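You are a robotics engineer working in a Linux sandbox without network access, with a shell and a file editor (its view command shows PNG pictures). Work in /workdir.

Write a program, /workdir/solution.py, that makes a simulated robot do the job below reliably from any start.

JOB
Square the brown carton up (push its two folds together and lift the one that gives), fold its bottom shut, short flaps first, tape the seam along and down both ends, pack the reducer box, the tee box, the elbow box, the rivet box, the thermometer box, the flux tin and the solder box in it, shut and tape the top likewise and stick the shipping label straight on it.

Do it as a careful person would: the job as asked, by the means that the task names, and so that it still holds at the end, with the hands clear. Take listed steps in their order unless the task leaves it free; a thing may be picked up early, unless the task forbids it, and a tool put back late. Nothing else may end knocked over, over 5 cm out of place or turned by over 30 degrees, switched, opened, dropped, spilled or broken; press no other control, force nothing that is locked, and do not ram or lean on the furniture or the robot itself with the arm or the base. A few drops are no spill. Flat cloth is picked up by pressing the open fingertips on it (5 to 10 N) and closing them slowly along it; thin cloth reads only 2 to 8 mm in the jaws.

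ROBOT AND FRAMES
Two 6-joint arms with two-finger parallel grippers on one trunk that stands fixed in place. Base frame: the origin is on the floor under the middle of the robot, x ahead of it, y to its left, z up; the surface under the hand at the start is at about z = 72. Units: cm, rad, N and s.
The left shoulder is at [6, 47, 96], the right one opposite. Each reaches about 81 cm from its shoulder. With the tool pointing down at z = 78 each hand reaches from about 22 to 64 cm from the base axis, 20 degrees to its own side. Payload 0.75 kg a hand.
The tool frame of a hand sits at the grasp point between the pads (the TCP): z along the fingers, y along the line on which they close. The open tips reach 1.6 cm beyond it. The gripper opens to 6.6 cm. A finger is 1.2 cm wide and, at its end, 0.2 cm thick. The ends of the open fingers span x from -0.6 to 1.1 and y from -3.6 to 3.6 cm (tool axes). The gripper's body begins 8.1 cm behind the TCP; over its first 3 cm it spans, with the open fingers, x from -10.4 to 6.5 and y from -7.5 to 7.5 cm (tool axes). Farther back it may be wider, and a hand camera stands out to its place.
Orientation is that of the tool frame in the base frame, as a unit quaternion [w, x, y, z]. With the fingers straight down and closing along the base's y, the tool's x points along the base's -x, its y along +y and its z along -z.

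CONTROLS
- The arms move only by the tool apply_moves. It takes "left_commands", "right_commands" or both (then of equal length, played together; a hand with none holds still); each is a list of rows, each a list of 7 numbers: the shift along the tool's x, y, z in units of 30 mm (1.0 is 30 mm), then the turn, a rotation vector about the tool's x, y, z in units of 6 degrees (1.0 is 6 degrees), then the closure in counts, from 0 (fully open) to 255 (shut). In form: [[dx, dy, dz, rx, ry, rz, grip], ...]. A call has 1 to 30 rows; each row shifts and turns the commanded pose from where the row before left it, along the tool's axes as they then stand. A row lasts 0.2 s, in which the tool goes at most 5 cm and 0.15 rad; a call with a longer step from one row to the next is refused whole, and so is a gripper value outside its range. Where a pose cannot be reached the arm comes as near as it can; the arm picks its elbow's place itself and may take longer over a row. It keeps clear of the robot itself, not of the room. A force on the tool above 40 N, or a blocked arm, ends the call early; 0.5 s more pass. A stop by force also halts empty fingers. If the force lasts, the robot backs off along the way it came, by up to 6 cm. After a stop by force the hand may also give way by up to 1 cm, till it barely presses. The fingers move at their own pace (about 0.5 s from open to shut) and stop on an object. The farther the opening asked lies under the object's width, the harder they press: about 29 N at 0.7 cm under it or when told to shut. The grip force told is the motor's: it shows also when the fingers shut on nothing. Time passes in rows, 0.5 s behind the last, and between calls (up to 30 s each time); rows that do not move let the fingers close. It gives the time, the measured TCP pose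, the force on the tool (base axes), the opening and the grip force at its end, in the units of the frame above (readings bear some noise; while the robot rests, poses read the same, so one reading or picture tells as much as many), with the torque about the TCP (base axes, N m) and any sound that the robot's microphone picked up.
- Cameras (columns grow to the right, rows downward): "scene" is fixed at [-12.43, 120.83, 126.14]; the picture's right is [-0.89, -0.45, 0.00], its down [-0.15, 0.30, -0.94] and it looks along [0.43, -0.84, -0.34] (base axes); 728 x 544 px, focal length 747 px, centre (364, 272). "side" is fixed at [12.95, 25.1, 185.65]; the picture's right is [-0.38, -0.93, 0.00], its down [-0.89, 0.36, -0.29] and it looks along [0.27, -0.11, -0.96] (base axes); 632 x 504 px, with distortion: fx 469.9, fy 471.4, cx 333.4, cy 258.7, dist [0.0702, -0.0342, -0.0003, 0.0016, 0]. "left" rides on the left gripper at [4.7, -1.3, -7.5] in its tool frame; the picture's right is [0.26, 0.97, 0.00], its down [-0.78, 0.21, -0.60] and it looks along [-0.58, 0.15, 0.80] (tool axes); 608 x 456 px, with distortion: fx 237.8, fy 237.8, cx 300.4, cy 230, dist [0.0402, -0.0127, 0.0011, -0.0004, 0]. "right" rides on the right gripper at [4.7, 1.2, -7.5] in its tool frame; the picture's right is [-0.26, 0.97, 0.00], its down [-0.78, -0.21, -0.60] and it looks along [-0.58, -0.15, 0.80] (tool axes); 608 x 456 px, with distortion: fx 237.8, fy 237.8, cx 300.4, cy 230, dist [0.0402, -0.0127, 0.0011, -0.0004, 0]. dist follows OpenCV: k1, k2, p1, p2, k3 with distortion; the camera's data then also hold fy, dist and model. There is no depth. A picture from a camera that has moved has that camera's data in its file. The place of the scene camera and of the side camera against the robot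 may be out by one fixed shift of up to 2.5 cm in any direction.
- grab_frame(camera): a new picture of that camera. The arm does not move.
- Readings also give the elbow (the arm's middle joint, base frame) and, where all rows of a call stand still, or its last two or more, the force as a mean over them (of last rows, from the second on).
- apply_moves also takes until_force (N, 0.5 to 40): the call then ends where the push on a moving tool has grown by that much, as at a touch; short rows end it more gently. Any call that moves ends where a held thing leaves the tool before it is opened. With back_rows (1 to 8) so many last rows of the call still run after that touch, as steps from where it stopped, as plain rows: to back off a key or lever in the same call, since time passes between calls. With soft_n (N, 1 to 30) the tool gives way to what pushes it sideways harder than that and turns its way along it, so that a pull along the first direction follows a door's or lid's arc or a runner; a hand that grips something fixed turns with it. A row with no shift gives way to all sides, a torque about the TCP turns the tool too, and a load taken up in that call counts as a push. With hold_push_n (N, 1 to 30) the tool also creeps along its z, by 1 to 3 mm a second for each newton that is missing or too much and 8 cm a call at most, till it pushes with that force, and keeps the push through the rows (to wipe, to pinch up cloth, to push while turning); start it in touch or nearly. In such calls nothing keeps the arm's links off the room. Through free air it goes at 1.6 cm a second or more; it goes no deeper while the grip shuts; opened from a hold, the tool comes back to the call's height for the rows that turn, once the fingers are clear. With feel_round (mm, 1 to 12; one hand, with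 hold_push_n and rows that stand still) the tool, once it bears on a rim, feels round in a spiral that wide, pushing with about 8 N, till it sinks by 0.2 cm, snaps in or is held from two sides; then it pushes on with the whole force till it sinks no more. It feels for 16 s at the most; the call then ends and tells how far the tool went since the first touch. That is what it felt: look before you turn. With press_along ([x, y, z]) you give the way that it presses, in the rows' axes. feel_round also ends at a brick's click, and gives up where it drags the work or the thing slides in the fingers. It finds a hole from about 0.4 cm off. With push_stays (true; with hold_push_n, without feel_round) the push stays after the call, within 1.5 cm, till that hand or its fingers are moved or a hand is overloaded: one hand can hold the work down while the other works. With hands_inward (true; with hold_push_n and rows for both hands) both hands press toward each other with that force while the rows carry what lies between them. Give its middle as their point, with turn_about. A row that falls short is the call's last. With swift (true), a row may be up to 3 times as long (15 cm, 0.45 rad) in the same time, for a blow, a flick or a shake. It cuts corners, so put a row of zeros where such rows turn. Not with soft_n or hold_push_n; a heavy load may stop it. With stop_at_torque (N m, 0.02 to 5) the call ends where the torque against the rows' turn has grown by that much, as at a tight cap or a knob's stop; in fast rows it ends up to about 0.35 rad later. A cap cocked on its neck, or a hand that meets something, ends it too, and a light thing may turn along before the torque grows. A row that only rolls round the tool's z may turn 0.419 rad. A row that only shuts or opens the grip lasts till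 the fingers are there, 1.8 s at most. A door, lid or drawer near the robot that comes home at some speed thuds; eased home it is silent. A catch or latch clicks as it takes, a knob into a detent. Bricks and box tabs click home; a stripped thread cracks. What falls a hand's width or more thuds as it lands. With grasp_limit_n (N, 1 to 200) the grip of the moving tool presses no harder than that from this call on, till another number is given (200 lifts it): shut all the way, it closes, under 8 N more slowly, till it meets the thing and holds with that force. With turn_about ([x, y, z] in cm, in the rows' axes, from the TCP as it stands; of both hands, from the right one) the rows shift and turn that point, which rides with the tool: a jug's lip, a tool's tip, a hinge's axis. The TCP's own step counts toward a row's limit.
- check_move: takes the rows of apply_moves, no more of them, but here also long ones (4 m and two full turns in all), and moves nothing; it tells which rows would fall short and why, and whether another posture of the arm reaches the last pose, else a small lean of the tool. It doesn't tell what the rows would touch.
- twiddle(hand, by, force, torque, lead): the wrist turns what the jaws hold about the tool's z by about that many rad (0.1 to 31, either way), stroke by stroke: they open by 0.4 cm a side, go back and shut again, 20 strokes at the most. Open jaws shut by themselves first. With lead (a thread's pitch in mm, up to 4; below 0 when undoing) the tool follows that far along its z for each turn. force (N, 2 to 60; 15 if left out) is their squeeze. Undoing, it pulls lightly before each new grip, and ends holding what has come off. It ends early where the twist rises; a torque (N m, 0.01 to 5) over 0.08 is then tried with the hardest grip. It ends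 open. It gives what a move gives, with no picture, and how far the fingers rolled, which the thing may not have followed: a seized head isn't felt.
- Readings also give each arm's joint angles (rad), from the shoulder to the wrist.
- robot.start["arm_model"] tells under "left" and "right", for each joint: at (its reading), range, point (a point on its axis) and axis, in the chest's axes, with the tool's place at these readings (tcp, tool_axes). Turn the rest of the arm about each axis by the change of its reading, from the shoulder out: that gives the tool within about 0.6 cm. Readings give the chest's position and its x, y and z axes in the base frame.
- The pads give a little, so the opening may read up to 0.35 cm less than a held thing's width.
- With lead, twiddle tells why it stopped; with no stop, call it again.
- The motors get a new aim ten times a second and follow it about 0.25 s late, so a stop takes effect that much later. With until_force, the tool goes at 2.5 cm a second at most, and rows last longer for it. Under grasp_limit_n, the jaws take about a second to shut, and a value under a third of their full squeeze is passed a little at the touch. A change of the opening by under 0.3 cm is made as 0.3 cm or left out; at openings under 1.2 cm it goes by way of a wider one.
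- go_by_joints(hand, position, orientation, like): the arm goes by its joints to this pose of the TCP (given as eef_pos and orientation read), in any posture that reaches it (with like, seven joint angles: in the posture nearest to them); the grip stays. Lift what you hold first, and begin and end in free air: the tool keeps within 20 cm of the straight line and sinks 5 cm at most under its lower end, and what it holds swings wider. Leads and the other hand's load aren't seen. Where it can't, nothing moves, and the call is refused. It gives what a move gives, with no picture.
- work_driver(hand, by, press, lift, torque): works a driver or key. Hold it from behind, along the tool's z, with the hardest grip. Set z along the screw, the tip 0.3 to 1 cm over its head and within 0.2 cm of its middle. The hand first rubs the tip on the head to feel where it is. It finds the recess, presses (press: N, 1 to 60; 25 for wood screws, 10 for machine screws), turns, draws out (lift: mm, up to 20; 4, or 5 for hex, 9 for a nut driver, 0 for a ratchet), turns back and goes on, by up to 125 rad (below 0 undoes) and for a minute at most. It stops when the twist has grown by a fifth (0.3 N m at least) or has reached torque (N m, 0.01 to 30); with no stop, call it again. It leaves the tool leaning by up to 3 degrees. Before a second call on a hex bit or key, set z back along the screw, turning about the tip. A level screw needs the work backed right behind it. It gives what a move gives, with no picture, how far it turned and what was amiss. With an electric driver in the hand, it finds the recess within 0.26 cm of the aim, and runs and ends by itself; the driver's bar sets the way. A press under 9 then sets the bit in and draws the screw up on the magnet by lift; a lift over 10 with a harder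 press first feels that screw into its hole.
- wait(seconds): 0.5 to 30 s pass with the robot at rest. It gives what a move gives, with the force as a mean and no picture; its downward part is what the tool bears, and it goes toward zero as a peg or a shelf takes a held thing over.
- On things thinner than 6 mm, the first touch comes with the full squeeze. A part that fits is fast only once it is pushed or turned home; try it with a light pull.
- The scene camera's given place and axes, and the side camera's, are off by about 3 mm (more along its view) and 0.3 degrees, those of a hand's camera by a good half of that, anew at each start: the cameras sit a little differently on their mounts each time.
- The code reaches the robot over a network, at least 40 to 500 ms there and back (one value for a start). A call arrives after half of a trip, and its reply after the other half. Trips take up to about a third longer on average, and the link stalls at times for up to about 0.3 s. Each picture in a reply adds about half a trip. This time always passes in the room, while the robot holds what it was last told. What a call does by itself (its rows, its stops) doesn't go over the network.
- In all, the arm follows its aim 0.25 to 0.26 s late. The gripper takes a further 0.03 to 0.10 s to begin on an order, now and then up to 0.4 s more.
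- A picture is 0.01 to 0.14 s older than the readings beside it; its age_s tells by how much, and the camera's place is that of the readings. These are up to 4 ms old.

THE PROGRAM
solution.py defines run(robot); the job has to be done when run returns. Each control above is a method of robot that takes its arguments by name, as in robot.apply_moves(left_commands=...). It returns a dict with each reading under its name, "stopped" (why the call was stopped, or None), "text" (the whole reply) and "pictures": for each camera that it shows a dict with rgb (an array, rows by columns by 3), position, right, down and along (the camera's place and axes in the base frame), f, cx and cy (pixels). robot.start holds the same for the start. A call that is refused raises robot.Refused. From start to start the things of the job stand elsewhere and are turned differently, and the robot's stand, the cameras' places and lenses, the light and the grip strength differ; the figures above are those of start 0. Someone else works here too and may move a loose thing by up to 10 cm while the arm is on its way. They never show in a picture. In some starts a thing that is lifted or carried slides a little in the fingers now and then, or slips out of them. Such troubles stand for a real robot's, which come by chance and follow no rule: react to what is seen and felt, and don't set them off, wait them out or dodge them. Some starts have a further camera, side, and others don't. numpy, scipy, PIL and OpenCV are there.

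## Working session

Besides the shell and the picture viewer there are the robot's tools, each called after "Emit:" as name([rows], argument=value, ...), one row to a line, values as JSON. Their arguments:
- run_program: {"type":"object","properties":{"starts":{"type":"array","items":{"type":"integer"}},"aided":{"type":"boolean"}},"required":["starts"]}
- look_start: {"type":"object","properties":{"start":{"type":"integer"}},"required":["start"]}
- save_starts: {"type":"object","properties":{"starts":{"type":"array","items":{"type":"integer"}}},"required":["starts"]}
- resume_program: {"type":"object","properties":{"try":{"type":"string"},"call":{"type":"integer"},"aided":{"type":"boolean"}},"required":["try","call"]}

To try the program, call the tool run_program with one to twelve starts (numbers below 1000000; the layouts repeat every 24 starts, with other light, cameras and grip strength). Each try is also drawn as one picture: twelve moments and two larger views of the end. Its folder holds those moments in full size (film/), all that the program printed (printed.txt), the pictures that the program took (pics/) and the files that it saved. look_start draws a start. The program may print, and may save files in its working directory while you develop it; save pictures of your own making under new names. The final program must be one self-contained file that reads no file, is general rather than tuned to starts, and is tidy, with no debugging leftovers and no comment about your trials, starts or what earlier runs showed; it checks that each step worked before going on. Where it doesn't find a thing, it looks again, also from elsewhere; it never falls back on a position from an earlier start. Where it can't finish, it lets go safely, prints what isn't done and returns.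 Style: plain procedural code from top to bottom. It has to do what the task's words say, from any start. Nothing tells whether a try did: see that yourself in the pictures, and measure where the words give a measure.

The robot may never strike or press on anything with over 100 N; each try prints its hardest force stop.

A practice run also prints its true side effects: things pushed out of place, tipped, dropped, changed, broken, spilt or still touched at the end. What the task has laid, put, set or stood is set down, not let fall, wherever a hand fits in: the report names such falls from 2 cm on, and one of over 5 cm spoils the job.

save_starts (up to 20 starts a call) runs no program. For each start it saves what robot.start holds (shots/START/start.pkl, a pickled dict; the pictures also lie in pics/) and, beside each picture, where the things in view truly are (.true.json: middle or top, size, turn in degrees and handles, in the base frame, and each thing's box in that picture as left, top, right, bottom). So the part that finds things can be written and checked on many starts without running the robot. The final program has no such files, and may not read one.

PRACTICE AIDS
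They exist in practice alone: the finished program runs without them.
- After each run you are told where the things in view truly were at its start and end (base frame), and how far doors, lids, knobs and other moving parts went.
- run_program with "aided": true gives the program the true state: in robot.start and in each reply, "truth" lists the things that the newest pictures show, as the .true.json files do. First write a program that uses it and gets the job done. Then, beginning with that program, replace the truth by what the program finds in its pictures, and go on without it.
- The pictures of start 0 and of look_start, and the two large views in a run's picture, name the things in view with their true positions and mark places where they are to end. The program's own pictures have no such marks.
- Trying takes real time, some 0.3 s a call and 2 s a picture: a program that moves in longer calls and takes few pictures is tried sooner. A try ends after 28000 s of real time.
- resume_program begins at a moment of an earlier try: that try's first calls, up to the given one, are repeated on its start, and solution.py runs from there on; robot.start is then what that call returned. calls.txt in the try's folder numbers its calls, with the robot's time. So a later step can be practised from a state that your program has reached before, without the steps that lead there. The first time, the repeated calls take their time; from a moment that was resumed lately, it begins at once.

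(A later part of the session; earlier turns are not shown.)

```bash
cd /workdir; cat dev/src/70_*.py
```

```text
# ---------------------------------------------------------------- squaring the carton up

FLAT_HEIGHT, LANDING = 1.3, -0.6


def at_left_fold(pose, line, inward, height, tilt=23, force=NO_FORCE):
    """The left hand's aim at the flat carton's left fold, on a line along it; the force is in the carton's axes."""
    return corner_at(placed((inward - 20.5, line, TABLE + height), pose), leaning(pose[2], tilt), 0, turn(Z, pose[2]) @ force)


def at_right_fold(pose, line, inward, height, force=NO_FORCE):
    """The open right hand with one fingertip hooked over the right fold, and the other at a height over the carton."""
    R = turn(X, 14) @ turn(Z, -35) @ leaning(180, 0, 90)
    hook = vec(21.05 - inward, line + 0.3, TABLE + height - 0.8)
    return tips_at(placed(hook + OPEN / 2 * R[:, 1], pose), turn(Z, pose[2]) @ R, OPEN, turn(Z, pose[2]) @ force)


def waist_lever(poses, line):
    """The longer of the levers with which a push between the folds works on the arms' first joints."""
    across = np.column_stack([-sin(poses[:, 2]), cos(poses[:, 2])])
    return np.max([((poses[:, :2] - shoulder[:2]) * across).sum(1) + line for shoulder in SHOULDER.values()], 0)


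def squaring_costs(poses, line):
    """How badly the flat carton lies at each pose for the hands to come down beside its folds."""
    blocks = blocks_of(set(S.things) - {"carton"})
    frames = [(vec(x, y, 0), turn(Z, yaw)) for x, y, yaw in poses]
    outline = block_points((-20.5, -13.6, TABLE + 0.5), (20.5, 13.6, TABLE + 0.6))[::2]
    costs = 3 * np.maximum(0.8 - room(outline, frames, blocks), 0) ** 2
    for hand, aim in zip(HANDS, (at_left_fold(0 * Z, line, LANDING, 0.45), at_right_fold(0 * Z, line, LANDING, FLAT_HEIGHT))):
        points = aim.p + hand_points(hand, aim.opening) @ aim.R.T
        free = room(points[points[:, 2] < TABLE + 9], frames, blocks)
        costs += 0.6 * np.maximum(1.4 - free, 0) ** 2 + 4 * np.maximum(0.4 - free, 0) ** 2
    x, y, yaw = poses.T
    cramped = np.maximum(39 + 0.2 * (yaw + 90) - x, 0) + 0.5 * np.maximum(y - 8, 0)
    return costs + 0.6 * cramped + 0.3 * np.maximum(waist_lever(poses, line) - 33, 0) + 0.02 * np.abs(x - 41)


def plan_squaring():
    """The best pose for the flat carton, whether it has to be moved there, and the line to push along."""
    pose = S.things["carton"]
    poses = np.vstack([pose, grid(np.arange(39, 48), pose[1] + span(8, 0.5), -90 + span(8, 4))])
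    lines = (-4.0, -3.0, -1.5)
    costs = np.array([squaring_costs(poses, line) + 0.02 * line for line in lines])
    best = poses[costs.min(0).argmin()]
    note("   squaring", pose, costs[:, 0], "best", best, costs.min().round(2))  #D
    return best, costs[:, 0].min() > costs.min() + 0.6, lines[costs[:, 0].argmin()]


def drag_flat_carton(goal):
    """Slides the flat carton to a pose under the fingertips of both hands."""
    start = S.things["carton"]

    def press(hand, share, height, force=0):
        points = [placed((15 * MIRROR[hand], 0, TABLE + 1 + 0.3 * MIRROR[hand] + height), start + s * (goal - start))
                  for s in (share, 0, 1)]
        way = (points[2] - points[1]) / (norm(points[2] - points[1]) + 1) * (0 < share)
        return tips_at(points[0], leaning(40 * MIRROR[hand], 10), 0, force * (0.4 * way - Z))

    sprung = S.sizes["carton"][2]
    for hand in HANDS:
        travel(hand, press(hand, 0, 8 + sprung), press(hand, 0, 0), press(hand, 1, 0))
    move(free=True, **{hand: press(hand, 0, 2.5 + sprung) for hand in HANDS})
    move(step=1, **{hand: [press(hand, 0, 0)] + [press(hand, share, 0, 6) for share in (0, 0.02, 0.5, 1)]
                    + [press(hand, 1, 0.5), press(hand, 1, 6 + sprung)] for hand in HANDS})


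def place_flat_carton():
    """Brings the flat carton to where there is room, and the hands over its folds. Returns the line to push along."""
    goal, must_move, line = plan_squaring()
    drift = np.zeros(3)
    for drags in range(4):
        if must_move:
            drag_flat_carton(goal - drift)
        pose = goal if must_move else S.things["carton"]
        travel("left", at_left_fold(pose, line, LANDING, 8), at_left_fold(pose, line, 7, 1.5, 44))
        travel("right", at_right_fold(pose, line, LANDING, 10 + S.sizes["carton"][2]), at_right_fold(pose, line, 10, 17))
        if S.sizes["carton"][2]:
            check(not see_tube(), "the carton does not lie as it did")
        else:
            see_flat_things()
        drift += np.clip(0.5 * (S.things["carton"] - pose), -0.8, 0.8) * must_move
        goal, must_move, line = plan_squaring()
        if not must_move:
            break
    return line


def square_up():
    """Pushes the two folds together and lifts the right one, till the carton lies as a square tube."""
    line = place_flat_carton()
    pose = S.things["carton"]
    squeeze = min(28, 880 / waist_lever(pose[None], line)[0])

    def lower(inward, height, force=0):
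        return dict(left=at_left_fold(pose, line, inward, 0.47 + height, force=-force * Z),
                    right=at_right_fold(pose, line, inward, FLAT_HEIGHT + height, -force * Z))

    def lift(*stages):
        ways = {"left": [], "right": []}
        for angle, force, down in stages:
            shortening = 17 * (1 - cos(angle))
            slide = min(7, 0.9 * shortening)
            ways["left"].append(at_left_fold(pose, line, slide, np.interp(angle, (35, 80), (0.47, 1.5)) + high["left"],
                                             np.interp(angle, (35, 80), (23, 44)), force * X - Z * (angle < 30)))
            ways["right"].append(at_right_fold(pose, line, shortening - slide, 0.7 + 17 * sin(angle) + high["right"],
                                               -force * X - down * Z))
        move(step=0.8, **ways)
        overshoot = (measured("left").p - aimed("left").p - measured("right").p + aimed("right").p) @ heading(pose[2])
        note("   overshoot", stages[-1], round(overshoot, 1))  #D
        check(overshoot < 2.5, "a finger has slipped off the carton's fold")
        check(overshoot > -1.3, "the carton does not give")

    sprung = S.sizes["carton"][2]
    move(free=True, **lower(LANDING, 5 + sprung))
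    move(free=True, **lower(LANDING, 2 + sprung))
    settle(*HANDS)
    move(step=0.6, **lower(LANDING, 0, 2))
    move(step=0.3, **lower(0.2, 0, 2))
    high = {hand: np.clip(measured(hand).p[2] - aimed(hand).p[2], -0.6, 0.3) for hand in HANDS}
    note("   felt", high)  #D
    lift((2, 6, 1), (2, 12, 0))
    lift((2, 14, 0), (8, 14, -2), (8, 20, -1), (8, 20, -1), (8, squeeze, -1), (12, squeeze, 0), (22, 18, 3))
    lift((35, 10, 4), (50, 7, 4))
    lift((65, 5, 5), (80, 4, 7), (90, 3, 12))
    S.stance, S.flaps, S.carton = LYING, [0, 0, 0, 0], vec(*placed((-1.6, 0, 0), pose)[:2], pose[2] + 180)
    del S.things["carton"]
    move(step=1.5, left=[shifted(aimed("left"), out * heading(S.carton[2]) + up * Z) for out, up in ((0.5, 1.5), (2, 10))])
    see_carton()


def on_carton(aim, pose=None):
    """An aim, given in the axes of the carton from the middle of its upper face, in the base frame."""
    pose = S.carton if pose is None else pose
    top = S.stance.height + (HALF_WIDTH + CARD if S.stance.tilt else HALF_HEIGHT)
    axes = turn(Z, pose[2])
    return Aim(placed(aim.p + top * Z, pose), axes @ aim.R, aim.opening, (aim.push.reshape(2, 3) @ axes.T).ravel())


def crease_force(angle, radius, torque, rest=0):
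    """The force that holds a flap at an angle, at a radius from its crease."""
    yielding = (rest + 4.9) / 0.573
    return torque / radius * np.clip((angle - rest) / (yielding - rest), 0, 1) * np.interp(angle, (90, 120), (1, 0.6))


def in_carton(point):
    """A point of the base frame in the axes of the carton."""
    return (point - on_carton(Aim(0 * Z, np.eye(3))).p) @ turn(Z, S.carton[2])


def tips_of(hand):
    """Where a hand's fingertips are, in the axes of the carton."""
    return in_carton(backed(measured(hand), -1.6).p)


def pinning(hand, height, force=0):
    """Fingertips on the upper wall of the lying tube, which they keep from springing flat."""
    point, R, opening = (7 * X, leaning(180, 45), 4) if hand == "left" else (1.5 * Y, leaning(-30, 40), 6)
    return on_carton(tips_at(point + (height + 0.4) * Z, R, opening, force * (0.5 * X - Z)))


def pin(hand):
    travel(hand, pinning(hand, 4), pinning(hand, 0))
    move(step=1, **{hand: [pinning(hand, 0.3), pinning(hand, 0, 16 if hand == "left" else 22)]})
    check(abs(tips_of(hand)[2]) < 1.5, "the carton does not stand square")


def unpin(hand):
    aim = aimed(hand)
    move(step=1.5, **{hand: [shifted(aim, 0 * Z), shifted(aim, 6 * Z - 2 * MIRROR[hand] * heading(S.carton[2]))]})


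def lock_square():
    """Folds one short flap into the tube, which keeps it from springing flat again."""
    hinge = vec(HALF_LENGTH + CARD, HALF_HEIGHT - CARD, -7.7)

    def fold(angle, away=0):
        inward = -X * cos(angle) - Y * sin(angle)
        point = hinge + 6 * (Y * cos(angle) - X * sin(angle)) - away * inward
        return on_carton(tips_at(point, leaning(-180 + 0.38 * angle, 75), 0, inward * crease_force(angle, 6, 27) * (away == 0)))

    for hand, other in (HANDS, HANDS[::-1]):
        pin(hand)
        unpin(other)
    travel("left", fold(-10, 2), fold(0), fold(110))
    see_carton()
    angle = -10
    for _ in range(3):
        move(step=1, left=[fold(a) for a in np.linspace(angle, 110, 9)])
        see_carton(100, 0, 0, 0)
        angle = azimuth_of(tips_of("left") - hinge) % 360 - 90
        note("   lock angle", round(angle))  #D
        if angle > 100:
            break
    check(90 < angle < 140, "the short flap does not fold in")
    move(step=1.5, left=[fold(a, 0.3) for a in (85, 65, 45, 25)] + [fold(0, 1), fold(-10, 4)])
    unpin("right")


def square_and_lock():
    if not (S.failures and see_tube()):
        square_up()
        lock_square()
        check(see_tube(), "the carton has sprung back")


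# ---------------------------------------------------------------- turning the carton

def carry_round(stance, goal, grips):
    """Squeezes the end walls at these points and turns the carton a quarter turn away from the robot."""
    corners = np.array([o + a * u + b * v for o, u, v in carton_faces(S.stance, S.flaps) for a in (0, 1) for b in (0, 1)])
    corners -= S.stance.height * Z
    slants = {}

    def hold(hand, middle, axes, out=0, force=0, slant=None):
        to_wall, forward = slant or slants[hand]
        inward, pointing = MIRROR[hand] * X, -Y * sin(forward) - Z * cos(forward)
        R = frame(sin(to_wall) * inward + cos(to_wall) * pointing, np.cross(inward, pointing))
        point = vec(0, *grips[hand]) - (HALF_LENGTH + CARD + out) * inward
        return corner_at(middle + axes @ point, axes @ R, 3.8, force * axes @ inward)

    def standing(up=0):
        return vec(*S.carton[:2], S.stance.height + up), turn(Z, S.carton[2])

    def path():
        half = (S.carton + goal) / 2
        steps = [standing(1.5)]
        for angle in range(0, 91, 15):
            height = TABLE + 2 - (corners @ turn(X, angle).T)[:, 2].min()
            steps.append((vec(*(half + (goal - half) * angle / 90)[:2], height), turn(Z, goal[2]) @ turn(X, angle)))
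        return steps + [(vec(*goal[:2], stance.height - 0.1), steps[-1][1])]

    def whole_way(hand, slant=None):
        return [hold(hand, *standing(7), 3.5, slant=slant)] + [hold(hand, *step, slant=slant) for step in path()]

    def merit(hand, slant):
        aims = whole_way(hand, slant)
        free = room(hand_points(hand, 3.8), aims + [shifted(aims[0], -7 * Z)], surroundings()).min()
        return min(ease(hand, aims), 0.3) + 0.1 * min(free, 1.5) - 0.003 * norm(vec(*slant) - (53, 45))

    for hand in HANDS:
        slants[hand] = max(itertools.product((50, 54, 60), (45, 35, 55, 25)), key=partial(merit, hand))
        note("   slant", hand, slants[hand], round(merit(hand, slants[hand]), 2))  #D
        travel(hand, *whole_way(hand))
    confirm_carton()
    move(free=True, **{hand: hold(hand, *standing(), 2) for hand in HANDS})
    move(step=0.7, **{hand: [hold(hand, *standing(), 0.5), hold(hand, *standing(), 0, 12)] for hand in HANDS})
    move(step=1.7, spin=0.1, **{hand: [hold(hand, *step, 0, 12) for step in path()] for hand in HANDS})
    middle, axes = path()[-1]
    move(step=1, **{hand: hold(hand, middle, axes, 2.5) for hand in HANDS})
    move(**{hand: hold(hand, middle + 9 * Z, axes, 5) for hand in HANDS})


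def tip_over(stance, flaps, goal, grips):
    """Tips the carton into the next stance, in which its upper flaps are as given."""
    def has_tipped(place, reach):
        views = overview()
        fits = [(state, *fit_carton(views, state, place, angles, reach)) for state, angles in ((S.stance, S.flaps), (stance, flaps))]
        note("   tipped?", [round(fit[3], 2) for fit in fits])  #D
        S.stance, S.carton, S.flaps, share = max(fits, key=lambda fit: fit[3] - 0.2 * bool(fit[0].tilt))
        compare_carton(S.carton, S.flaps, share)  #D
        return S.stance == stance

    if not (S.failures and has_tipped(S.carton, 11)):
        carry_round(stance, goal, grips)
        check(has_tipped(goal, 5), "the carton does not tip over")


def stand_up():
    tip_over(BOTTOM_UP, ((40, 68), 0, 0, 0), free_spot(39, -1, 90), {"left": (2, -1), "right": (2, 1)})


# ---------------------------------------------------------------- folding the flaps

def on_flap(out, angle, radius, away):
    """A point off the outer face of the flap on the side `out`, and that face's normal."""
    normal = out * cos(angle) + Z * sin(angle)
    hinge = out * vec(HALF_LENGTH, HALF_WIDTH, 0)
    return hinge + radius * (Z * cos(angle) - out * sin(angle)) + (CARD + away) * normal, normal


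def at_short_flap(hand, angle, away=0, rest=0):
    """Shut fingertips on the short flap at that hand's end."""
    radius = np.interp(angle, (-10, 0, 40, 60, 120), (7, 6.5, 7, 6.6, 5.2))
    point, normal = on_flap(-MIRROR[hand] * X, angle, radius, away + 0.15)
    tilt = np.interp(angle, (0, 60, 130), (32, 22, 10))
    R = leaning(180, tilt, -90) if hand == "left" else leaning(0, tilt)
    return on_carton(tips_at(point - CARD * Z, R, 0, -normal * crease_force(angle, radius, 27, rest) * (away == 0)))


def astride_edge(point, outward, height, away=0, force=0):
    """The open left hand with one fingertip outside a wall, and the other on the flap that folds from it."""
    R = leaning(azimuth_of(outward) + 180, 15, -90)
    middle = point + (away - OPEN / 2 * cos(15)) * outward + (height - OPEN / 2 * sin(15)) * Z
    return on_carton(tips_at(middle, R, OPEN, -force * Z))


def astride_left_end(height, away=0, force=0):
    return astride_edge(vec(HALF_LENGTH + CARD, 1.5, 0), X, height, away, force)


def astride_far_side(height, away=0, force=0):
    return astride_edge(vec(1, -HALF_WIDTH - CARD, 0), -Y, height, away, force)


def pinching_far_flap(angle, radius, opening, inward=0, force=0, x=-7):
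    """The right hand's fingers on both faces of the far flap."""
    fold = turn(-X, angle)
    R = fold @ leaning(0, np.interp(radius, (4.5, 10), (15, 30)))
    return on_carton(tips_at(vec(x, -HALF_WIDTH, 0) + fold @ vec(0, inward - CARD / 2, radius), R, opening, -force * Z))


def pressing_far_flap(angle, away=0):
    """One left fingertip on the far flap, and the other past its edge, where it keeps the carton from sliding."""
    point, normal = on_flap(-Y, angle, 5.6, away + 0.1)
    force = -normal * crease_force(angle, 5.6, 38) * (away == 0)
    return on_carton(corner_at(point + vec(7, 1.9, 0), leaning(180, 20), 3.6, force))


def pinching_near_flap(height, opening, outward=0, force=0, pose=None):
    return on_carton(tips_at(vec(-7, HALF_WIDTH + CARD / 2 + outward, height), leaning(0, 20), opening, -force * Z), pose)


def pressing_near_flap(angle, away=0, force=0):
    point, normal = on_flap(Y, angle, 6.7, away)
    R = leaning(-90, np.interp(angle, (0, 90), (35, 25)))
    return on_carton(corner_at(point, R, 0, -normal * (force + crease_force(angle, 6.7, 38)) * (away == 0)))


def leeway():
    """How far outside a wall a fingertip comes down to hold it."""
    return 1.3 + 0.4 * S.failures


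def fold_short_flaps():
    """Folds both short flaps; the left hand stays on its flap and holds the carton."""
    fresh = S.flaps[0] < 30
    travel("right", backed(at_short_flap("right", -10, 1), 4), at_short_flap("right", 112),
           pinching_far_flap(0, 10, 4), pinching_far_flap(50, 0, 4))
    later = astride_left_end(8, leeway()), astride_left_end(0), pressing_far_flap(45), pressing_far_flap(90)
    if fresh:
        travel("left", backed(at_short_flap("left", -10, 1), 4), at_short_flap("left", 112), *later)
    else:
        travel("left", *later)
    confirm_carton()
    angles = [0, 20, 40, 60, 80] + ([100, 118] if S.flaps[2] < 10 else [92])
    move(step=2, free=True, right=at_short_flap("right", -10, 1),
         left=at_short_flap("left", -10, 1) if fresh else astride_left_end(5, leeway()))
    if fresh:
        move(step=1, left=[at_short_flap("left", a) for a in angles], right=[at_short_flap("right", a) for a in angles[:4]])
        move(step=2, left=[at_short_flap("left", 85, rest=62), at_short_flap("left", 58, 0.5), at_short_flap("left", 58, 3),
                           astride_left_end(8, leeway()), astride_left_end(5, leeway())])
    move(step=1, left=[astride_left_end(2, leeway(), 2), astride_left_end(-0.3, leeway(), 5), astride_left_end(-0.3, 0, 5)])
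    check(tips_of("left")[2] < -0.2, "the left short flap does not go down")
    move(step=1, right=[at_short_flap("right", a) for a in angles[4 * fresh:]])
    S.flaps[:2] = 90, 90
    move(step=2.5, right=[at_short_flap("right", 85, rest=62), at_short_flap("right", 58, 0.5), at_short_flap("right", 58, 4),
                          on_carton(tips_at(vec(-7, -3, 10.5), leaning(0, 30), 5)), pinching_far_flap(0, 10.5, 5)])
    see_carton(90, (10, 90), *S.flaps[2:])
    check(S.flaps[1] > 35, "the right short flap does not stay in")


def fold_far_flap():
    """Pinches the far long flap at its crease and starts it over the short ones; the left hand presses it home."""
    splay = 0.4 + 5.6 * sin(S.flaps[2])
    move(step=2.5, free=True, right=[pinching_far_flap(0, 10.5, 5, splay), pinching_far_flap(0, 7, 5, splay),
                                     pinching_far_flap(0, 4, 4, 0.4)])
    settle("right")
    move(step=1, right=pinching_far_flap(0, -0.2, 2.6, 0.4, 4))
    move(rest=3, right=pinching_far_flap(0, -0.2, 0, force=4))
    check(0.1 < opening_of("right") < 0.6 and tips_of("right")[2] < 0.9, "the fingers have missed the far flap")
    move(step=0.5, spin=0.08, right=[pinching_far_flap(angle, -0.2, 0, force=3) for angle in (20, 40, 51)])
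    check(opening_of("right") < 1.2, "the far flap jams on the short ones")
    S.flaps[:3] = 90, 90, 48
    move(step=2, free=True, left=[astride_left_end(2, 0.8), astride_left_end(9, 0.8), shifted(pressing_far_flap(46, 0.3), 5 * Z)])
    move(step=0.7, left=[pressing_far_flap(46, 0.3), pressing_far_flap(54)])
    move(rest=2, right=pinching_far_flap(50, 0.3, 1.4))
    out = [pinching_far_flap(51, radius, opening, x=x)
           for radius, opening, x in ((1.7, 1.6, -7.4), (3, 2.6, -7.8), (4.8, 4, -8.3), (5, 4, -17))]
    move(step=1.5, right=out + [shifted(out[-1], 8 * Z - 2 * heading(S.carton[2]))])
    move(step=0.8, left=[pressing_far_flap(angle) for angle in (65, 78, 93)])
    move(step=1.5, left=[pressing_far_flap(70, 0.2), pressing_far_flap(50, 0.2), shifted(pressing_far_flap(45, 0.2), 5 * Z)])
    move(left=shifted(aimed("left"), vec(0, 14, 6)))


def fold_first_flaps():
    """Folds the short flaps and, over them, the far long flap."""
    if S.failures:
        see_carton((0, 88), (0, 88), (-12, 60), S.flaps[3])
    if S.flaps[2] < 35:
        fold_short_flaps()
        fold_far_flap()
        see_carton(85, 85, (2, 62), S.flaps[3])
        check(S.flaps[2] > 35, "the far flap does not stay over the short ones")


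def turn_for_taping():
    """Takes the carton by its near flap and turns it so that the tape gun can run along the seam."""
    goal = free_spot(39, 2, 150)
    splay = -8 * sin(S.flaps[3])
    travel("right", pinching_near_flap(11, 5, 0.7 * splay), pinching_near_flap(3, 5), pinching_near_flap(3, 5, pose=goal))
    confirm_carton()
    move(free=True, right=[pinching_near_flap(10, 5, 0.7 * splay), pinching_near_flap(3, 5, 0.5 * splay)])
    move(rest=3, right=pinching_near_flap(3, 0))
    check(0.1 < opening_of("right") < 0.9, "the fingers have missed the near flap")
    move(step=1.5, spin=0.09, right=[pinching_near_flap(3.2, 0, pose=pose) for pose in np.linspace(S.carton, goal, 6)[1:]]
         + [pinching_near_flap(3, 0, force=3, pose=goal)])
    S.carton = goal


def fold_near_flap():
    """Folds the near long flap while the left hand holds the far one and the carton."""
    if S.failures:
        see_carton(85, 85, (30, 62), (-12, 60))
    rest = S.flaps[3]
    if rest > 35:
        return
    turn_for_taping()
    travel("left", astride_far_side(9, leeway()), astride_far_side(0))
    see_carton(85, 85, (30, 62), rest / 2)
    move(step=1.2, left=[astride_far_side(8, leeway()), astride_far_side(5, leeway(), 2),
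                         astride_far_side(0.2, leeway(), 9), astride_far_side(0.1, 0, 8)])
    check(tips_of("left")[2] < 0.6, "the far flap does not go down")
    S.flaps[2] = 88
    move(rest=2, right=Aim(*aimed("right")[:2], 4))
    move(right=backed(aimed("right"), 8))
    travel("right", backed(pressing_near_flap(rest - 8, 1), 4), pressing_near_flap(90))
    move(free=True, right=pressing_near_flap(rest - 8, 1))
    move(step=1, right=[pressing_near_flap(angle) for angle in np.linspace(rest + 2, 75, 5)] + [pressing_near_flap(92, force=3)])
    move(step=2, right=[pressing_near_flap(60, 0.3), pressing_near_flap(40, 2), backed(pressing_near_flap(30, 4), 12)],
         left=[astride_far_side(3, 0.8), astride_far_side(8, 0.8), shifted(astride_far_side(8, 0.8), vec(-5, 12, 3))])
    see_carton(85, 85, (30, 62), (2, 62))
    check(S.flaps[3] > 35, "the near flap does not stay in")
```

```bash
cd /workdir; cat dev/src/80_*.py dev/src/95_*.py
```

```text
# ---------------------------------------------------------------- taping

Grip = namedtuple("Grip", "p R")  # the place and axes of the tape gun in the tool's axes
GRIP_AT, GRIP_AXES = vec(-5.8, -1.8, -0.4), np.diag([1.0, -1, -1])
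PLAIN_GRIP = Grip(-GRIP_AXES @ GRIP_AT, GRIP_AXES)
GUN_LOAD = [np.sort([GRIP_AXES @ (corner - GRIP_AT) for corner in part], 0) for part in GUN_PARTS]
HANDLE_HULL = (grid([-14.95, -2.15], [-2.45, -1.15], [-1.4, 1.4])[:, None]
               + [0.45 * unit(v) for v in grid(*[(-1, 0, 1)] * 3) if v.any()]).reshape(-1, 3)


def holding_gun(origin, axes, weight=4, force=NO_FORCE):
    """The right hand's aim that brings the gun to a pose, with a force at its roller."""
    R = axes @ S.grip.R.T
    p = origin - R @ S.grip.p
    torque = np.cross(origin + axes @ ROLLER - p, force)
    torque += 0.6 * R[:, 2] * (torque @ R[:, 2]) + np.cross(origin + axes[:, 0] - p, weight * Z)
    return Aim(p, R, 0, np.r_[force + weight * Z, torque / 100])


def rolled_over(pose, swing, share, up=0):
    """The gun on its way from its side onto its roller, which stays on the board so that the gun can't droop."""
    late = max(0, share - 0.12) / 0.88
    axes = turn(Z, pose[2] + swing * late) @ turn(Y, 40 * late) @ turn(X, 90 * share)
    corner = axes @ (ROLLER - 2.9 * Z)
    origin = placed(ROLLER + 3 * min(1, late / 0.35) * Y, pose) - corner + (BOARD + 1.15 * norm(axes[2, :2]) + up) * Z
    aim = holding_gun(origin, axes, 4 if up else 2.5)
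    return aim._replace(push=aim.push * (1, 1, 1, 0, 0, 0))


def at_roller(x, z, pitch, forward=0, upward=0, y=0):
    """The gun's roller at a place along the seam, with its handle raised by the pitch."""
    along = -X * cos(pitch) - Z * sin(pitch)
    axes = np.column_stack([along, np.cross(Y, along), Y])
    return on_carton(holding_gun(vec(x, y, z) - axes @ ROLLER, axes, force=vec(forward, 0, upward)))


def roller_place():
    hand = measured("right")
    return in_carton(hand.p + hand.R @ (S.grip.p + S.grip.R @ ROLLER))


def see_grip():
    """Finds from the outline of its red handle how the gun sits in the fingers."""
    view, hand = look("right"), measured("right")
    red = np.clip((-0.04 - view.green) / 0.1, 0, 1) * (view.light > 3) - 0.5

    def grip(x):
        R = turn(Y, x[0]) @ turn(Z, x[1]) @ GRIP_AXES
        return Grip(vec(x[2], 0, x[3]) - R @ GRIP_AT, R)

    def handle(x):
        return silhouette(view, hand.p + (grip(x).p + HANDLE_HULL @ grip(x).R.T) @ hand.R.T)

    x = climb(lambda x: (handle(x) * red).sum() - 20 * norm(x / vec(20, 2, 1, 1)) ** 2, np.zeros(4), vec(-6, 2, 0.6, 0.6))
    check(np.average(red, weights=handle(x)) > 0.25, "the tape gun is not in the hand")
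    S.grip = grip(x)
    compare_grip(x)  #D


def across_seam(view, image, places, reach):
    """The image along lines across the seam, in steps of 1 mm; each place is an x and a z in the carton's axes."""
    top = on_carton(Aim(0 * Z, np.eye(3)))
    points = np.array([vec(x, 0, z) + np.outer(span(reach, 0.1), Y) for x, z in places])
    return np.nan_to_num(sample(image, project(view, top.p + points @ top.R.T)))


def see_roller_on_seam():
    """Sights along the seam with the left hand's camera, and corrects the roller's place across it."""
    view, roller = look("left"), roller_place()
    light = np.median(across_seam(view, view.light, [(x, CARD) for x in np.arange(-11, -6, 0.4)], 2.4), 0)
    seam = span(2, 0.1)[np.argmax(np.minimum(light[:-8], light[8:]) - light[4:-4])]
    _, warmth, green = S.wood["left"]
    orange = np.float32((view.warmth > warmth + 0.2) & (view.green < green + 0.18))
    strip = across_seam(view, orange, [(roller[0] + 1, roller[2] + dz) for dz in (0, 0.3, 0.6)], 6).mean(0)
    match = np.convolve(strip - 0.5, np.ones(49), "valid")
    middle = span(3.6, 0.1)[match > match.max() - 1].mean()
    note("   sight seam", round(seam, 1), "roller", round(middle, 1), "model", roller, "match", round(match.max()), round(strip.sum()))  #D
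    if match.max() > 15:
        S.grip = S.grip._replace(p=S.grip.p + np.clip(middle - seam - roller[1], -1.5, 1.5) * S.grip.R[:, 2])


def take_gun():
    """Takes the tape gun by its handle and stands it up."""
    def way(pose, swing):
        grasp = rolled_over(pose, swing, 0)
        grasp = Aim(grasp.p, turn(heading(pose[2]), 11) @ grasp.R, 5.5)
        return ([backed(grasp, 10), backed(grasp, 4), grasp] + [rolled_over(pose, swing, share) for share in np.linspace(0.15, 0.85, 7)]
                + [rolled_over(pose, swing, 1, up) for up in (3, 10)] + [at_roller(-21, 3, 85)])

    def merit(pose, swing):
        aims = way(pose, swing) + [at_roller(-13.5, -3, 100), at_roller(11, 1.3, 85), at_roller(13.5, -3, 30)]
        blocks = blocks_of(["label feeder"]) + carton_blocks(S.carton, S.flaps)
        free = room(hand_points("right", 2.2, GUN_LOAD), aims[3:-4], blocks).min()
        return min(ease("right", aims), 0.15) + 0.1 * min(free, 2) - 0.001 * abs(swing + 30)

    S.grip = PLAIN_GRIP
    if S.failures:
        seen = find_gun(overview(), (S.things["tape board"] + S.carton) / 2, 40)
        check(seen is not None, "the tape gun is not to be seen")
        S.things["tape gun"] = seen
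    for _ in range(3):
        pose = S.things["tape gun"]
        swing = max(range(-50, 11, 10), key=lambda swing: merit(pose, swing))
        note("   swing", swing, round(merit(pose, swing), 2))  #D
        travel("right", *way(pose, swing), at_roller(-13.5, -3, 100), at_roller(11, 1.3, 85), at_roller(13.5, -3, 30))
        seen = find_gun(overview() + [look("right")], pose, 14)
        check(seen is not None, "the tape gun is not to be seen")
        S.things["tape gun"] = seen
        compare_gun(seen)  #D
        if norm((seen - pose) * vec(1, 1, 0.2)) < 1.5:
            break
    aims = way(seen, swing)
    move(free=True, right=aims[1])
    move(step=1.5, right=aims[2])
    settle("right")
    set_fingers("right", 0)
    check(1.7 < opening_of("right") < 2.6, "the fingers have missed the tape gun's handle")
    S.arm["right"].load, S.arm["right"].put_back = GUN_LOAD, partial(put_gun_back, S.things.pop("tape gun"), swing)
    move(step=2, spin=0.1, right=aims[3:-1])
    move(step=3, spin=0.1, right=aims[-1])


def put_gun_back(pose, swing):
    x, _, z = roller_place()
    if z < 4:
        aside = shifted(aimed("right"), 2.5 * np.sign(x) * (z < 0) * heading(S.carton[2]))
        move(step=1.5, right=[aside, shifted(aside, (5 - z) * Z)])
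    move(step=3, spin=0.1, right=at_roller(-21, 7, 85))
    see_grip()
    move(step=3, spin=0.1, right=[rolled_over(pose, swing, 1, 12), rolled_over(pose, swing, 0.85, 3)])
    move(step=2, spin=0.1, right=[rolled_over(pose, swing, share) for share in np.linspace(0.85, 0.13, 7)])
    move(rest=3, right=Aim(*aimed("right")[:2], 4.5))
    S.arm["right"].load, S.arm["right"].put_back, S.things["tape gun"] = [], None, pose
    move(right=backed(aimed("right"), 12))


def on_both_flaps(height, force=0):
    return on_carton(tips_at(vec(7.5, 0, height), leaning(180, 25), OPEN, -force * Z))


def beside_seam(height, force=0):
    return on_carton(corner_at(vec(-3, -5.8, height), leaning(120, 30), 3, -force * Z))


def roll(loose, *way, step=0.5, rest=0):
    """Takes the roller along a way; `loose` marks the axes in which nothing holds it, so that its error is corrected."""
    dx, dy, dz = S.lead
    move(step=step, rest=rest, right=[at_roller(x + dx, z + dz, *more, y=dy) for x, z, *more in way])
    place = roller_place()
    S.lead = S.lead + 0.8 * np.clip(vec(way[-1][0], 0, way[-1][1]) - place, -1.5, 1.5) * loose
    note("   roller", way[-1], place, "lead", S.lead); true_roller()  #D
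    return place


def press_tape_on(x, z, pitch, forces):
    """Presses the roller on an end wall, harder and harder, till the tape is heard to take."""
    S.heard.clear()
    for force in forces:
        for height in (z, z + 1.2):
            if "rip" not in S.heard:
                roll(Y, (x, height, pitch, force), rest=1)


def start_tape():
    """Starts the tape on the far end wall and brings it up over the edge."""
    S.lead = np.zeros(3)
    roll(X + Y + Z, (-15.5, 2.5, 100), step=2)
    see_grip()
    see_roller_on_seam()
    roll(Y + Z, (-15.5, 2.5, 100), (-15.5, -3, 100), step=1.5)
    S.heard.clear()
    roll(Y + Z, (-13.5, -3, 100), (-13.5, -3, 100, 7), rest=2)
    if "rip" not in S.heard:
        press_tape_on(-13.5, -3, 100, (8.5, 10))
    roll(Y + Z, (-13.5, -1.5, 100, 7))
    roll(Y + Z, (-13.5, 0, 100, 7))
    place = roll(Y + Z, (-13.3, 1, 97, 5), (-12.6, 1.9, 92, 2))
    for _ in range(3):
        if place[2] < 1.5:
            place = roll(Y + Z, (-12.6, 1.9, 92, 2))
    see_grip()
    roll(X + Y + Z, (-11.8, 2.3, 87))
    see_roller_on_seam()
    for _ in range(3):
        if norm(roll(X + Y + Z, (-11.8, 2.3, 87))[:2] - (-11.8, 0)) < 0.4:
            break


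def finish_tape():
    """Takes the tape down the near end wall and cuts it."""
    roll(Y, (11.3, 1.35, 65, 2, -12))
    S.lead[0] = 0
    roll(Y, (13, 1.2, 48, 2, -6), (14, 0.3, 40, 0, -3), (13.8, -0.8, 34, 0, -2))
    roll(Y + Z, (13.5, -1.5, 30, -6, -1))
    press_tape_on(13.5, -2, 30, (-8, -10, -12, -14))
    S.heard.clear()
    for pitch in (36, 44, 52):
        if "snap" not in S.heard:
            roll(Y, (13.5, -3, pitch, -6))
    roll(Y, (16, -3, 60), (16, 5, 85), step=1.5)


def run_tape():
    """Holds the long flaps shut with the left hand and runs the gun along the seam."""
    travel("left", on_both_flaps(8), on_both_flaps(0), beside_seam(3))
    confirm_carton()
    move(free=True, left=on_both_flaps(7))
    move(step=1, left=[on_both_flaps(5.3), on_both_flaps(3, 8), on_both_flaps(0.7, 16), on_both_flaps(0.6, 20)])
    check(tips_of("left")[2] < 1.5, "the long flaps do not close")
    see_carton(90, 90, 90, 90)
    start_tape()
    roll(Y, (-11.3, 1.35, 85, 1, -13))
    for x in (-7, -3):
        roll(X + Y, (x, 1.35, 85, 2, -13), step=0.7)
    move(step=1.5, left=[on_both_flaps(0.6), on_both_flaps(5), on_carton(tips_at(vec(9, -11, 5), leaning(150, 25)))])
    for x in (3, 9.5):
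        roll(X + Y, (x, 1.35, 85, 2, -13), step=1)
    move(step=2.5, free=True, left=beside_seam(4))
    move(step=1, left=[beside_seam(0.2), beside_seam(0.2, 15)])
    finish_tape()
    move(left=[beside_seam(0.2), beside_seam(5), shifted(beside_seam(5), vec(0, 22, 8))])
    move(step=3, right=at_roller(5, 6, 85))


def seam_is_taped():
    """Whether each hand's camera sees tape on its half of the seam and down its end wall."""
    travel("right", on_carton(Aim(vec(-22, 7, 2), leaning(-35, 20), OPEN)))
    travel("left", on_carton(Aim(vec(22, -7, 4), leaning(145, 20), OPEN)))
    see_carton(88, 88, (42, 90), (42, 90))
    contrasts = []
    for hand in HANDS:
        places = [(x, CARD) for x in (0, 3.5, 7, 10.5)] + [(HALF_LENGTH + CARD, z) for z in (-1.5, -2.5)]
        view = look(hand)
        warmth = across_seam(view, view.warmth, np.multiply(places, (-MIRROR[hand], 1)), 6.5)
        contrasts += list(np.median(warmth[:, 52:79], 1) - np.percentile(np.c_[warmth[:, :22], warmth[:, -22:]], 75, 1))
    note("   TAPE", np.round(100 * np.array(contrasts)))  #D
    return min(contrasts) > 0.2


def tape_seam():
    if not (S.failures and seam_is_taped()):
        take_gun()
        run_tape()
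        S.arm["right"].put_back()
        check(seam_is_taped(), "the tape does not lie all along the seam and down both ends")

# ---------------------------------------------------------------- the job

TRIES = 4


def closing(end):
    return [(f"fold the short {end} flaps and the far one", fold_first_flaps), (f"fold the near {end} flap", fold_near_flap),
            (f"tape the {end} seam", tape_seam)]


STEPS = [("look over the table", survey), ("square the carton up", square_and_lock), ("stand it on its top", stand_up),
         *closing("bottom"), ("tip the carton onto its side", tip_onto_side), ("stand it on its bottom", tip_upright),
         ("spread the top flaps", spread_long_flaps), *[(f"pack the {name}", partial(pack, name)) for name in ITEMS],
         *closing("top"), ("stick the label on", stick_label)]


def begin(robot):
    S.robot, S.reply, S.heard = robot, robot.start, []
    S.overview = "side" if "side" in robot.start["pictures"] else "scene"
    S.errors = {"left": np.zeros(12), "right": np.zeros(12), S.overview: np.zeros(6)}
    S.wood, S.board, S.things, S.stance, S.back = {}, {}, {}, None, 59.0
    S.sizes = {name: item[1:] for name, item in ITEMS.items()} | {name: (*size, 0) for name, size in FLAT_THINGS.items()}
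    S.arm = {hand: SimpleNamespace(opening=OPEN, load=[], put_back=None) for hand in HANDS}
    for hand in HANDS:
        adopt(hand)


def stand_back(hand):
    """Puts back what a hand still holds, lets go and takes the hand out of the way."""
    arm = S.arm[hand]
    for _ in range(3):
        with suppress(Trouble, S.robot.Refused):
            if arm.put_back:
                move(rest=3, **{hand: shifted(aimed(hand), 0 * Z)})
                if opening_of(hand) > 1:
                    arm.put_back()
                arm.load, arm.put_back = [], None
            loose = Aim(*aimed(hand)[:2], max(arm.opening, 2.5))
            move(rest=2, **{hand: loose})
            if loose.p[2] < 100:
                move(step=2, **{hand: shifted(backed(loose, 7), 3 * Z)})
            park(hand)
            return


def carry_out(words, step):
    """Tries a step a few times, each time from what is then seen. Tells whether it was done."""
    for S.failures in range(TRIES):
        try:
            step()
            return True
        except (Trouble, S.robot.Refused) as trouble:
            print(f"Trying to {words}: {trouble}")
            note("TROUBLE", words, trouble, S.reply["text"][:300] if S.reply["stopped"] else ""); peek("side", "scene")  #D
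        for hand in HANDS:
            stand_back(hand)
        if any(arm.put_back for arm in S.arm.values()):
            break
    return False


def run(robot):
    robot = Spy(robot)  #D
    begin(robot)
    for number, (words, step) in enumerate(STEPS):
        if not checkpoint(number, words): continue  #D
        if not carry_out(words, step):
            print("Not done:", "; ".join(words for words, _ in STEPS[number:]))
            return
    checkpoint(len(STEPS), "end")  #D
    print("The carton is packed, taped and labelled.")
```

```bash
cd /workdir; grep -n "" runs/071_start16/log.txt | sed -n '1,400p' | awk 'NR>=1' | grep -n "" >/dev/null; wc -l runs/071_start16/log.txt; grep -n "CK\|ck \|TROUBLE" runs/071_start16/log.txt | cut -c1-220; sed -n '/^ *19[0-9] /,$p' runs/071_start16/log.txt | cut -c1-230 | head -120
```

```text
367 runs/071_start16/log.txt
1:CHECKPOINT 0 look over the table call 0 cpu 0
22:CHECKPOINT 1 square the carton up call 17 cpu 15
49:TROUBLE square the carton up the carton does not give
113:lock angle 104
117:CHECKPOINT 2 stand it on its top call 83 cpu 34
131:CHECKPOINT 3 fold the short bottom flaps and the far one call 93 cpu 36
157:[120] SEEN fold_first_flaps:1581 [34.6 -3.3 94 ] [85 85 20 0] 0.65 moved [-3.9 -1.6 3 ] err [-0.1 0 -1 ] z 85.6 back b=19 left b=76 right b=88
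158:TROUBLE fold the short bottom flaps and the far one the far flap does not stay over the short ones
159:[122] truth (array([34.7, -3.3, 85.6]), 95.0) back b=19 left b=76 right b=88
167:[130] SEEN fold_short_flaps:1533 [34.6 -3.2 94.4] [90 88 20 0] 0.55 moved [0 0.1 0.4] err [-0.1 0.1 -0.6] z 85.6 back b=19 left b=76 left wall=88 right b=88
172:[135] SEEN fold_short_flaps:1547 [35.1 -4.2 94 ] [90 90 20 0] 0.50 moved [0.5 -1 -0.4] err [-0.4 -0.1 -1 ] z 85.6 back b=20 left b=94 left wall=88 right b=91
186:[149] SEEN fold_first_flaps:1581 [34.7 -4.3 93.2] [85 85 42 0] 0.59 moved [-0.4 -0.2 -0.8] err [-0.3 -0.1 -0.8] z 85.6 back b=43 left b=84 left wall=88 right b=89
187:CHECKPOINT 4 fold the near bottom flap call 148 cpu 45
189:[151] SEEN turn_for_taping:1590 [34.7 -4.3 93.2] [85 85 42 0] 0.53 moved [0 0 0] err [-0.3 -0.1 -0.8] z 85.6 back b=43 left b=84 left wall=88 right b=89
194:[156] SEEN fold_near_flap:1608 [38.6 1.6 149.4] [85 85 42 0] 0.46 moved [-0.4 -0.4 -0.6] err [-0.2 0 -1.6] z 85.6 back b=43 left b=84 right b=89
202:[164] SEEN fold_near_flap:1620 [38.9 1.2 150 ] [85 85 52 46] 0.61 moved [0.2 -0.4 0.6] err [-0.2 -0.2 -1 ] z 85.6 back b=53 front b=46 left b=89 left wall=88 right b=89
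203:CHECKPOINT 5 tape the bottom seam call 163 cpu 46
218:[177] SEEN run_tape:1829 [38.9 1.4 149 ] [85 85 52 46] 0.40 moved [0 0.1 -1 ] err [-0.3 -0.1 -2 ] z 85.6 back b=53 front b=46 left b=89 left wall=88 right b=89
221:[180] SEEN run_tape:1833 [38.8 1.3 148.6] [90 90 90 90] 0.57 moved [-0.1 -0.1 -0.4] err [-0.3 0 -1.4] z 85.6 back b=90 front b=89 left b=90 left wall=88
309:TROUBLE tape the bottom seam the right hand finds no clear way
327:TROUBLE tape the bottom seam the right hand finds no clear way
341:TROUBLE tape the bottom seam the right hand finds no clear way
355:TROUBLE tape the bottom seam the right hand finds no clear way
```

```bash
cd /workdir; cat dev/devtools.py
```

```text
# ---- development only
import pickle,glob,os,time,sys
np.set_printoptions(precision=1,suppress=True,linewidth=200,legacy='1.25')
DEV=SimpleNamespace(n=0,move=0,clock=0,T={},fresh=[],first=0,pic=0,t0=time.process_time(),dry=False)
def note(*a):
    with open('log.txt','a') as f: print(' '.join(' '.join(map(str,a)).replace('[ ','[').replace('. ',' ').replace('.]',']').split()).replace('[ ','['),file=f)
class Spy:
    def __init__(s,r): s.r=r; s.start=r.start; s.Refused=r.Refused; s.take(r.start)
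    def take(s,g):
        if g.get('truth'):
            DEV.fresh=[t['name'].replace('brown carton ','') for t in g['truth']]; DEV.T.update(zip(DEV.fresh,g['truth']))
    def __getattr__(s,k):
        def f(**a):
            DEV.n+=1; g=getattr(s.r,k)(**a); s.take(g)
            if 'clock' in g: DEV.move,DEV.clock=DEV.n,g['clock']
            if k=='grab_frame' and not DEV.dry:
                c=a['camera']; DEV.pic+=1; os.makedirs('v',exist_ok=True); P=dict(g['pictures'][c]); cv2.imwrite(f'v/{DEV.n:03d}_{c}.png',P.pop('rgb')[...,::-1])
                pickle.dump(dict(pic=P,T={k:DEV.T[k] for k in DEV.fresh},S=state_of(),who=callers()),open(f'v/{DEV.n:03d}_{c}.pkl','wb'))
            return g
        return f
def state_of():
    d={k:v for k,v in vars(S).items() if k!='robot'}; d['reply']={k:v for k,v in S.reply.items() if k not in('pictures','truth','arm_model')}; d.pop('view',0); d['grip']=tuple(d['grip']) if 'grip' in d else (0,0)
    d['stance']=S.stance and tuple(S.stance); d['arm']={h:SimpleNamespace(**{**vars(a),'put_back':None}) for h,a in S.arm.items()}; return d
def callers():
    f=sys._getframe(); out=[]
    while f: out.append((f.f_code.co_name,f.f_lineno)); f=f.f_back
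    skip=('go_by_joints','callers','f','report','play','audit','move','travel','settle','set_fingers','flip_wrist','look','overview','peek','roll','see_carton','confirm_carton','compare_carton','run','<module>','<listcomp>')
    names=[n for n,l in out]; out=[o for o in out[:names.index('run') if 'run' in names else None] if o[0] not in skip]
    return f'{out[0][0]}:{out[0][1]}' if out else ''
def report(rows):
    s=f"[{DEV.n} {S.reply['clock']:.0f}] {callers()}"
    for h in rows:
        m,a=measured(h),aimed(h); s+=f" {h[0]} p{m.p} d{m.p-a.p} a{np.degrees(norm(rotvec_of(m.R@a.R.T))):.0f} F{np.round(S.reply[h+'_wrist_force'])} o{opening_of(h):.2f}"
    if S.reply['stopped']: s+=' STOP '+S.reply['stopped'][11:110]
    for l in S.reply['text'].split('\n'):
        if 'out of reach' in l: s+=' SHORT '+l[:5]+l[57:170]
        if 'heard' in l: s+=' '+l
    note(s)
def audit(rows):
    if not S.things: return
    n=max(map(len,rows.values())); P={h:[Aim(*tool_pose(h,rows[h][min(i,len(rows[h])-1)].q)) if h in rows else aimed(h) for i in range(n)] for h in HANDS}
    for h,v in rows.items():
        pts=hand_points(h,v[-1].opening); o=HANDS[h=='left']; Q=np.array([r.q for r in v])-joint_offsets(h,S.errors[h]); m=np.minimum(Q-LOWEST,HIGHEST-Q)
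        if m.min()<0.02: note(f'   LIMIT {callers()} {h} joint {m.min(0).argmin()+1} {m.min():.2f}')
        if np.abs(Q[:,4]).min()<0.1 and len(Q)>1: note(f'   SINGULAR {callers()} {h} {np.abs(Q[:,4]).min():.2f}')
        if Q[:,2].min()<0.3: note(f'   STRETCH {callers()} {h} {Q[:,2].min():.2f}')
        W=np.array([a.p-HAND_LENGTH*a.R[:,2] for a in P[h]]); w=gap_to_block(W,(-40,-65,0),(17,65,83))
        if w.min()<6: note(f'   BODY {callers()} {h}',W[w.argmin()],round(w.min(),1))
        G={k:room(pts,P[h],blocks_of([k])).min() for k in S.things if k!='carton'}; G['fixed']=room(pts,P[h],surroundings(S.things)[1:]).min()
        G['hand']=min(room(pts,[a],hand_blocks(o,b))[0] for a,b in zip(P[h],P[o]))
        for k,g in G.items():
            if g<0.3 and not(k=='fixed' and S.arm[h].load and g>-4.5) and not(k=='label feeder' and g>-0.2 and 'label' in callers()) and not(k=='tape board' and 'gun' in callers()) and not(k=='tape gun' and callers().startswith('take_gun')) and not(k in ITEMS and g<-1.2 and callers().startswith('pack')): note(f'   CLEAR {callers()} {h} {k} {g:.1f}')
def true_carton():
    T,F=DEV.T,DEV.fresh
    if 'brown carton' not in T: return None
    c=T['brown carton']; C=vec(*c['centre']); ex=heading(c['yaw']); O=None
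    if 'back wall' in F and 'brown carton' in F: O=(C+vec(*T['back wall']['centre']))/2
    elif 'left wall' in F and 'right wall' in F: O=(vec(*T['left wall']['centre'])+vec(*T['right wall']['centre']))/2
    elif 'left wall' in F: O=vec(*T['left wall']['centre'])+12.175*ex
    elif 'right wall' in F: O=vec(*T['right wall']['centre'])-12.175*ex
    return O,c['yaw']%180
def truth_line():
    return ' '.join(f"{k.replace(' flap','').replace('bottom','b').replace('top','t')}={DEV.T[k]['now']:.0f}" for k in sorted(DEV.fresh) if 'now' in DEV.T[k] and abs(DEV.T[k]['now'])>1.5 and k not in('back wall','right wall'))
def peek(*cams):
    for c in cams: S.robot.grab_frame(camera=c)
    if DEV.fresh: note(f'   [{DEV.n}] truth',true_carton(),truth_line())
def compare_carton(pose,angles,share):
    t=true_carton() if DEV.fresh else None
    note(f'   [{DEV.n}] SEEN {callers()}',pose,np.round(angles),f'{share:.2f} moved',pose-S.carton,*(('err',vec(*(pose-t[0])[:2],wrap(pose[2]-t[1],180)),'z',round(t[0][2],2),truth_line()) if t and t[0] is not None else ()))
def compare_things():
    s=f'   [{DEV.n}] THINGS'
    for k,p in S.things.items():
        t=DEV.T.get({'carton':'brown carton','tape gun':'red tape gun','label feeder':'shipping label'}.get(k,k))
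        if t and (k=='carton' or DEV.n<30):
            c=vec(*t['centre'])+8.5*heading(t['yaw'])*(k=='carton'); s+=f" {k.split()[0]}{vec(*(p-c)[:2],wrap(p[2]-t['yaw']-90*(k=='label feeder'),180))}"
    note(s,'missing',[k for k in ITEMS if k not in S.things])
def compare_grip(x):
    s=f'   [{DEV.n}] GRIP'
    if 'red tape gun' in DEV.fresh:
        t=DEV.T['red tape gun']; m=measured('right'); c=(vec(*t['centre'])-m.p)@m.R; d=(vec(*t['centre'])-t['handles'][0])@m.R
        s+=f" true centre {c} pivot {-np.degrees(np.arctan2(d[2],d[0])):.0f}"
    note(s,'seen centre',S.grip.p,'x',x); true_roller(True)
def true_roller(have=False):
    if DEV.dry or not have or 'red tape gun' not in DEV.fresh: return
    t=DEV.T['red tape gun']; c=vec(*t['centre']); d=unit(c-t['handles'][0]); R=measured('right').R
    n=unit(np.cross(d,-R[:,1])); a=np.arctan2(1.8,9.3); w=np.cross(n,d); u=d*np.cos(a)-w*np.sin(a); v=np.cross(n,u); r=c+14.2*u-5.1*v
    T=true_carton()
    if T and T[0] is not None: note('   TRUE roller',(r-T[0]-5.05*Z)@turn(Z,T[1]),'model',roller_place())
def compare_gun(p):
    if 'red tape gun' in DEV.fresh: t=DEV.T['red tape gun']; note('   gun err',p-vec(*t['centre'][:2],t['yaw']))
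def compare_item(k,p):
    if k in DEV.fresh: t=DEV.T[k]; note('   item err',k,vec(*(p[:2]-t['centre'][:2]),wrap(p[2]-t['yaw'],180)))
def compare_packed(k):
    if DEV.T and not DEV.dry:
        peek('left'); note('   PACKED',[(n.split()[0],in_carton(vec(*DEV.T[n]['centre'])),round(wrap(DEV.T[n]['yaw']-S.carton[2],180)),round(DEV.T[n].get('tilt',0))) for n in ITEMS if n in DEV.fresh and n not in S.things][-3:])
def true_label():
    if 'shipping label' in DEV.fresh:
        t=DEV.T['shipping label']; note('   LABEL',in_carton(vec(*t['centre'])),'yaw',round(wrap(t['yaw']+90-true_carton()[1],180),1),'tilt',t.get('tilt'))
def checkpoint(number,words):
    if number==0 and S.robot.start['clock']>0:
        r=S.robot.start
        for f in sorted(glob.glob('/workdir/runs/*/ck/*.pkl'),key=os.path.getmtime)[::-1]:
            if f.endswith(f"_{r['clock']:.1f}.pkl"):
                K=pickle.load(open(f,'rb'))
                if np.abs(np.subtract(K['S']['reply']['left_eef_pos'],r['left_eef_pos'])).max()<0.5:
                    vars(S).update(K['S']); S.stance=S.stance and Stance(*S.stance); S.grip=Grip(*getattr(S,'grip',(0,0))); DEV.first,DEV.n,DEV.T=K['number'],K['move'],K['T']; DEV.move,DEV.clock=DEV.n,r['clock']
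                    DEV.first=[w for w,_ in STEPS].index(K['words']) if K['words']!='end' else K['number']; note('RESUMED',f); break
        else: raise SystemExit('no checkpoint')
    if number<DEV.first: return False
    note(f'CHECKPOINT {number} {words} call {DEV.move} cpu {time.process_time()-DEV.t0:.0f}')
    if not DEV.dry:
        os.makedirs('ck',exist_ok=True); pickle.dump(dict(S=state_of(),number=number,words=words,move=DEV.move,T=DEV.T),open(f'ck/{number:02d}_{DEV.move}_{DEV.clock:.1f}.pkl','wb'))
    return number<STOP_AT
```

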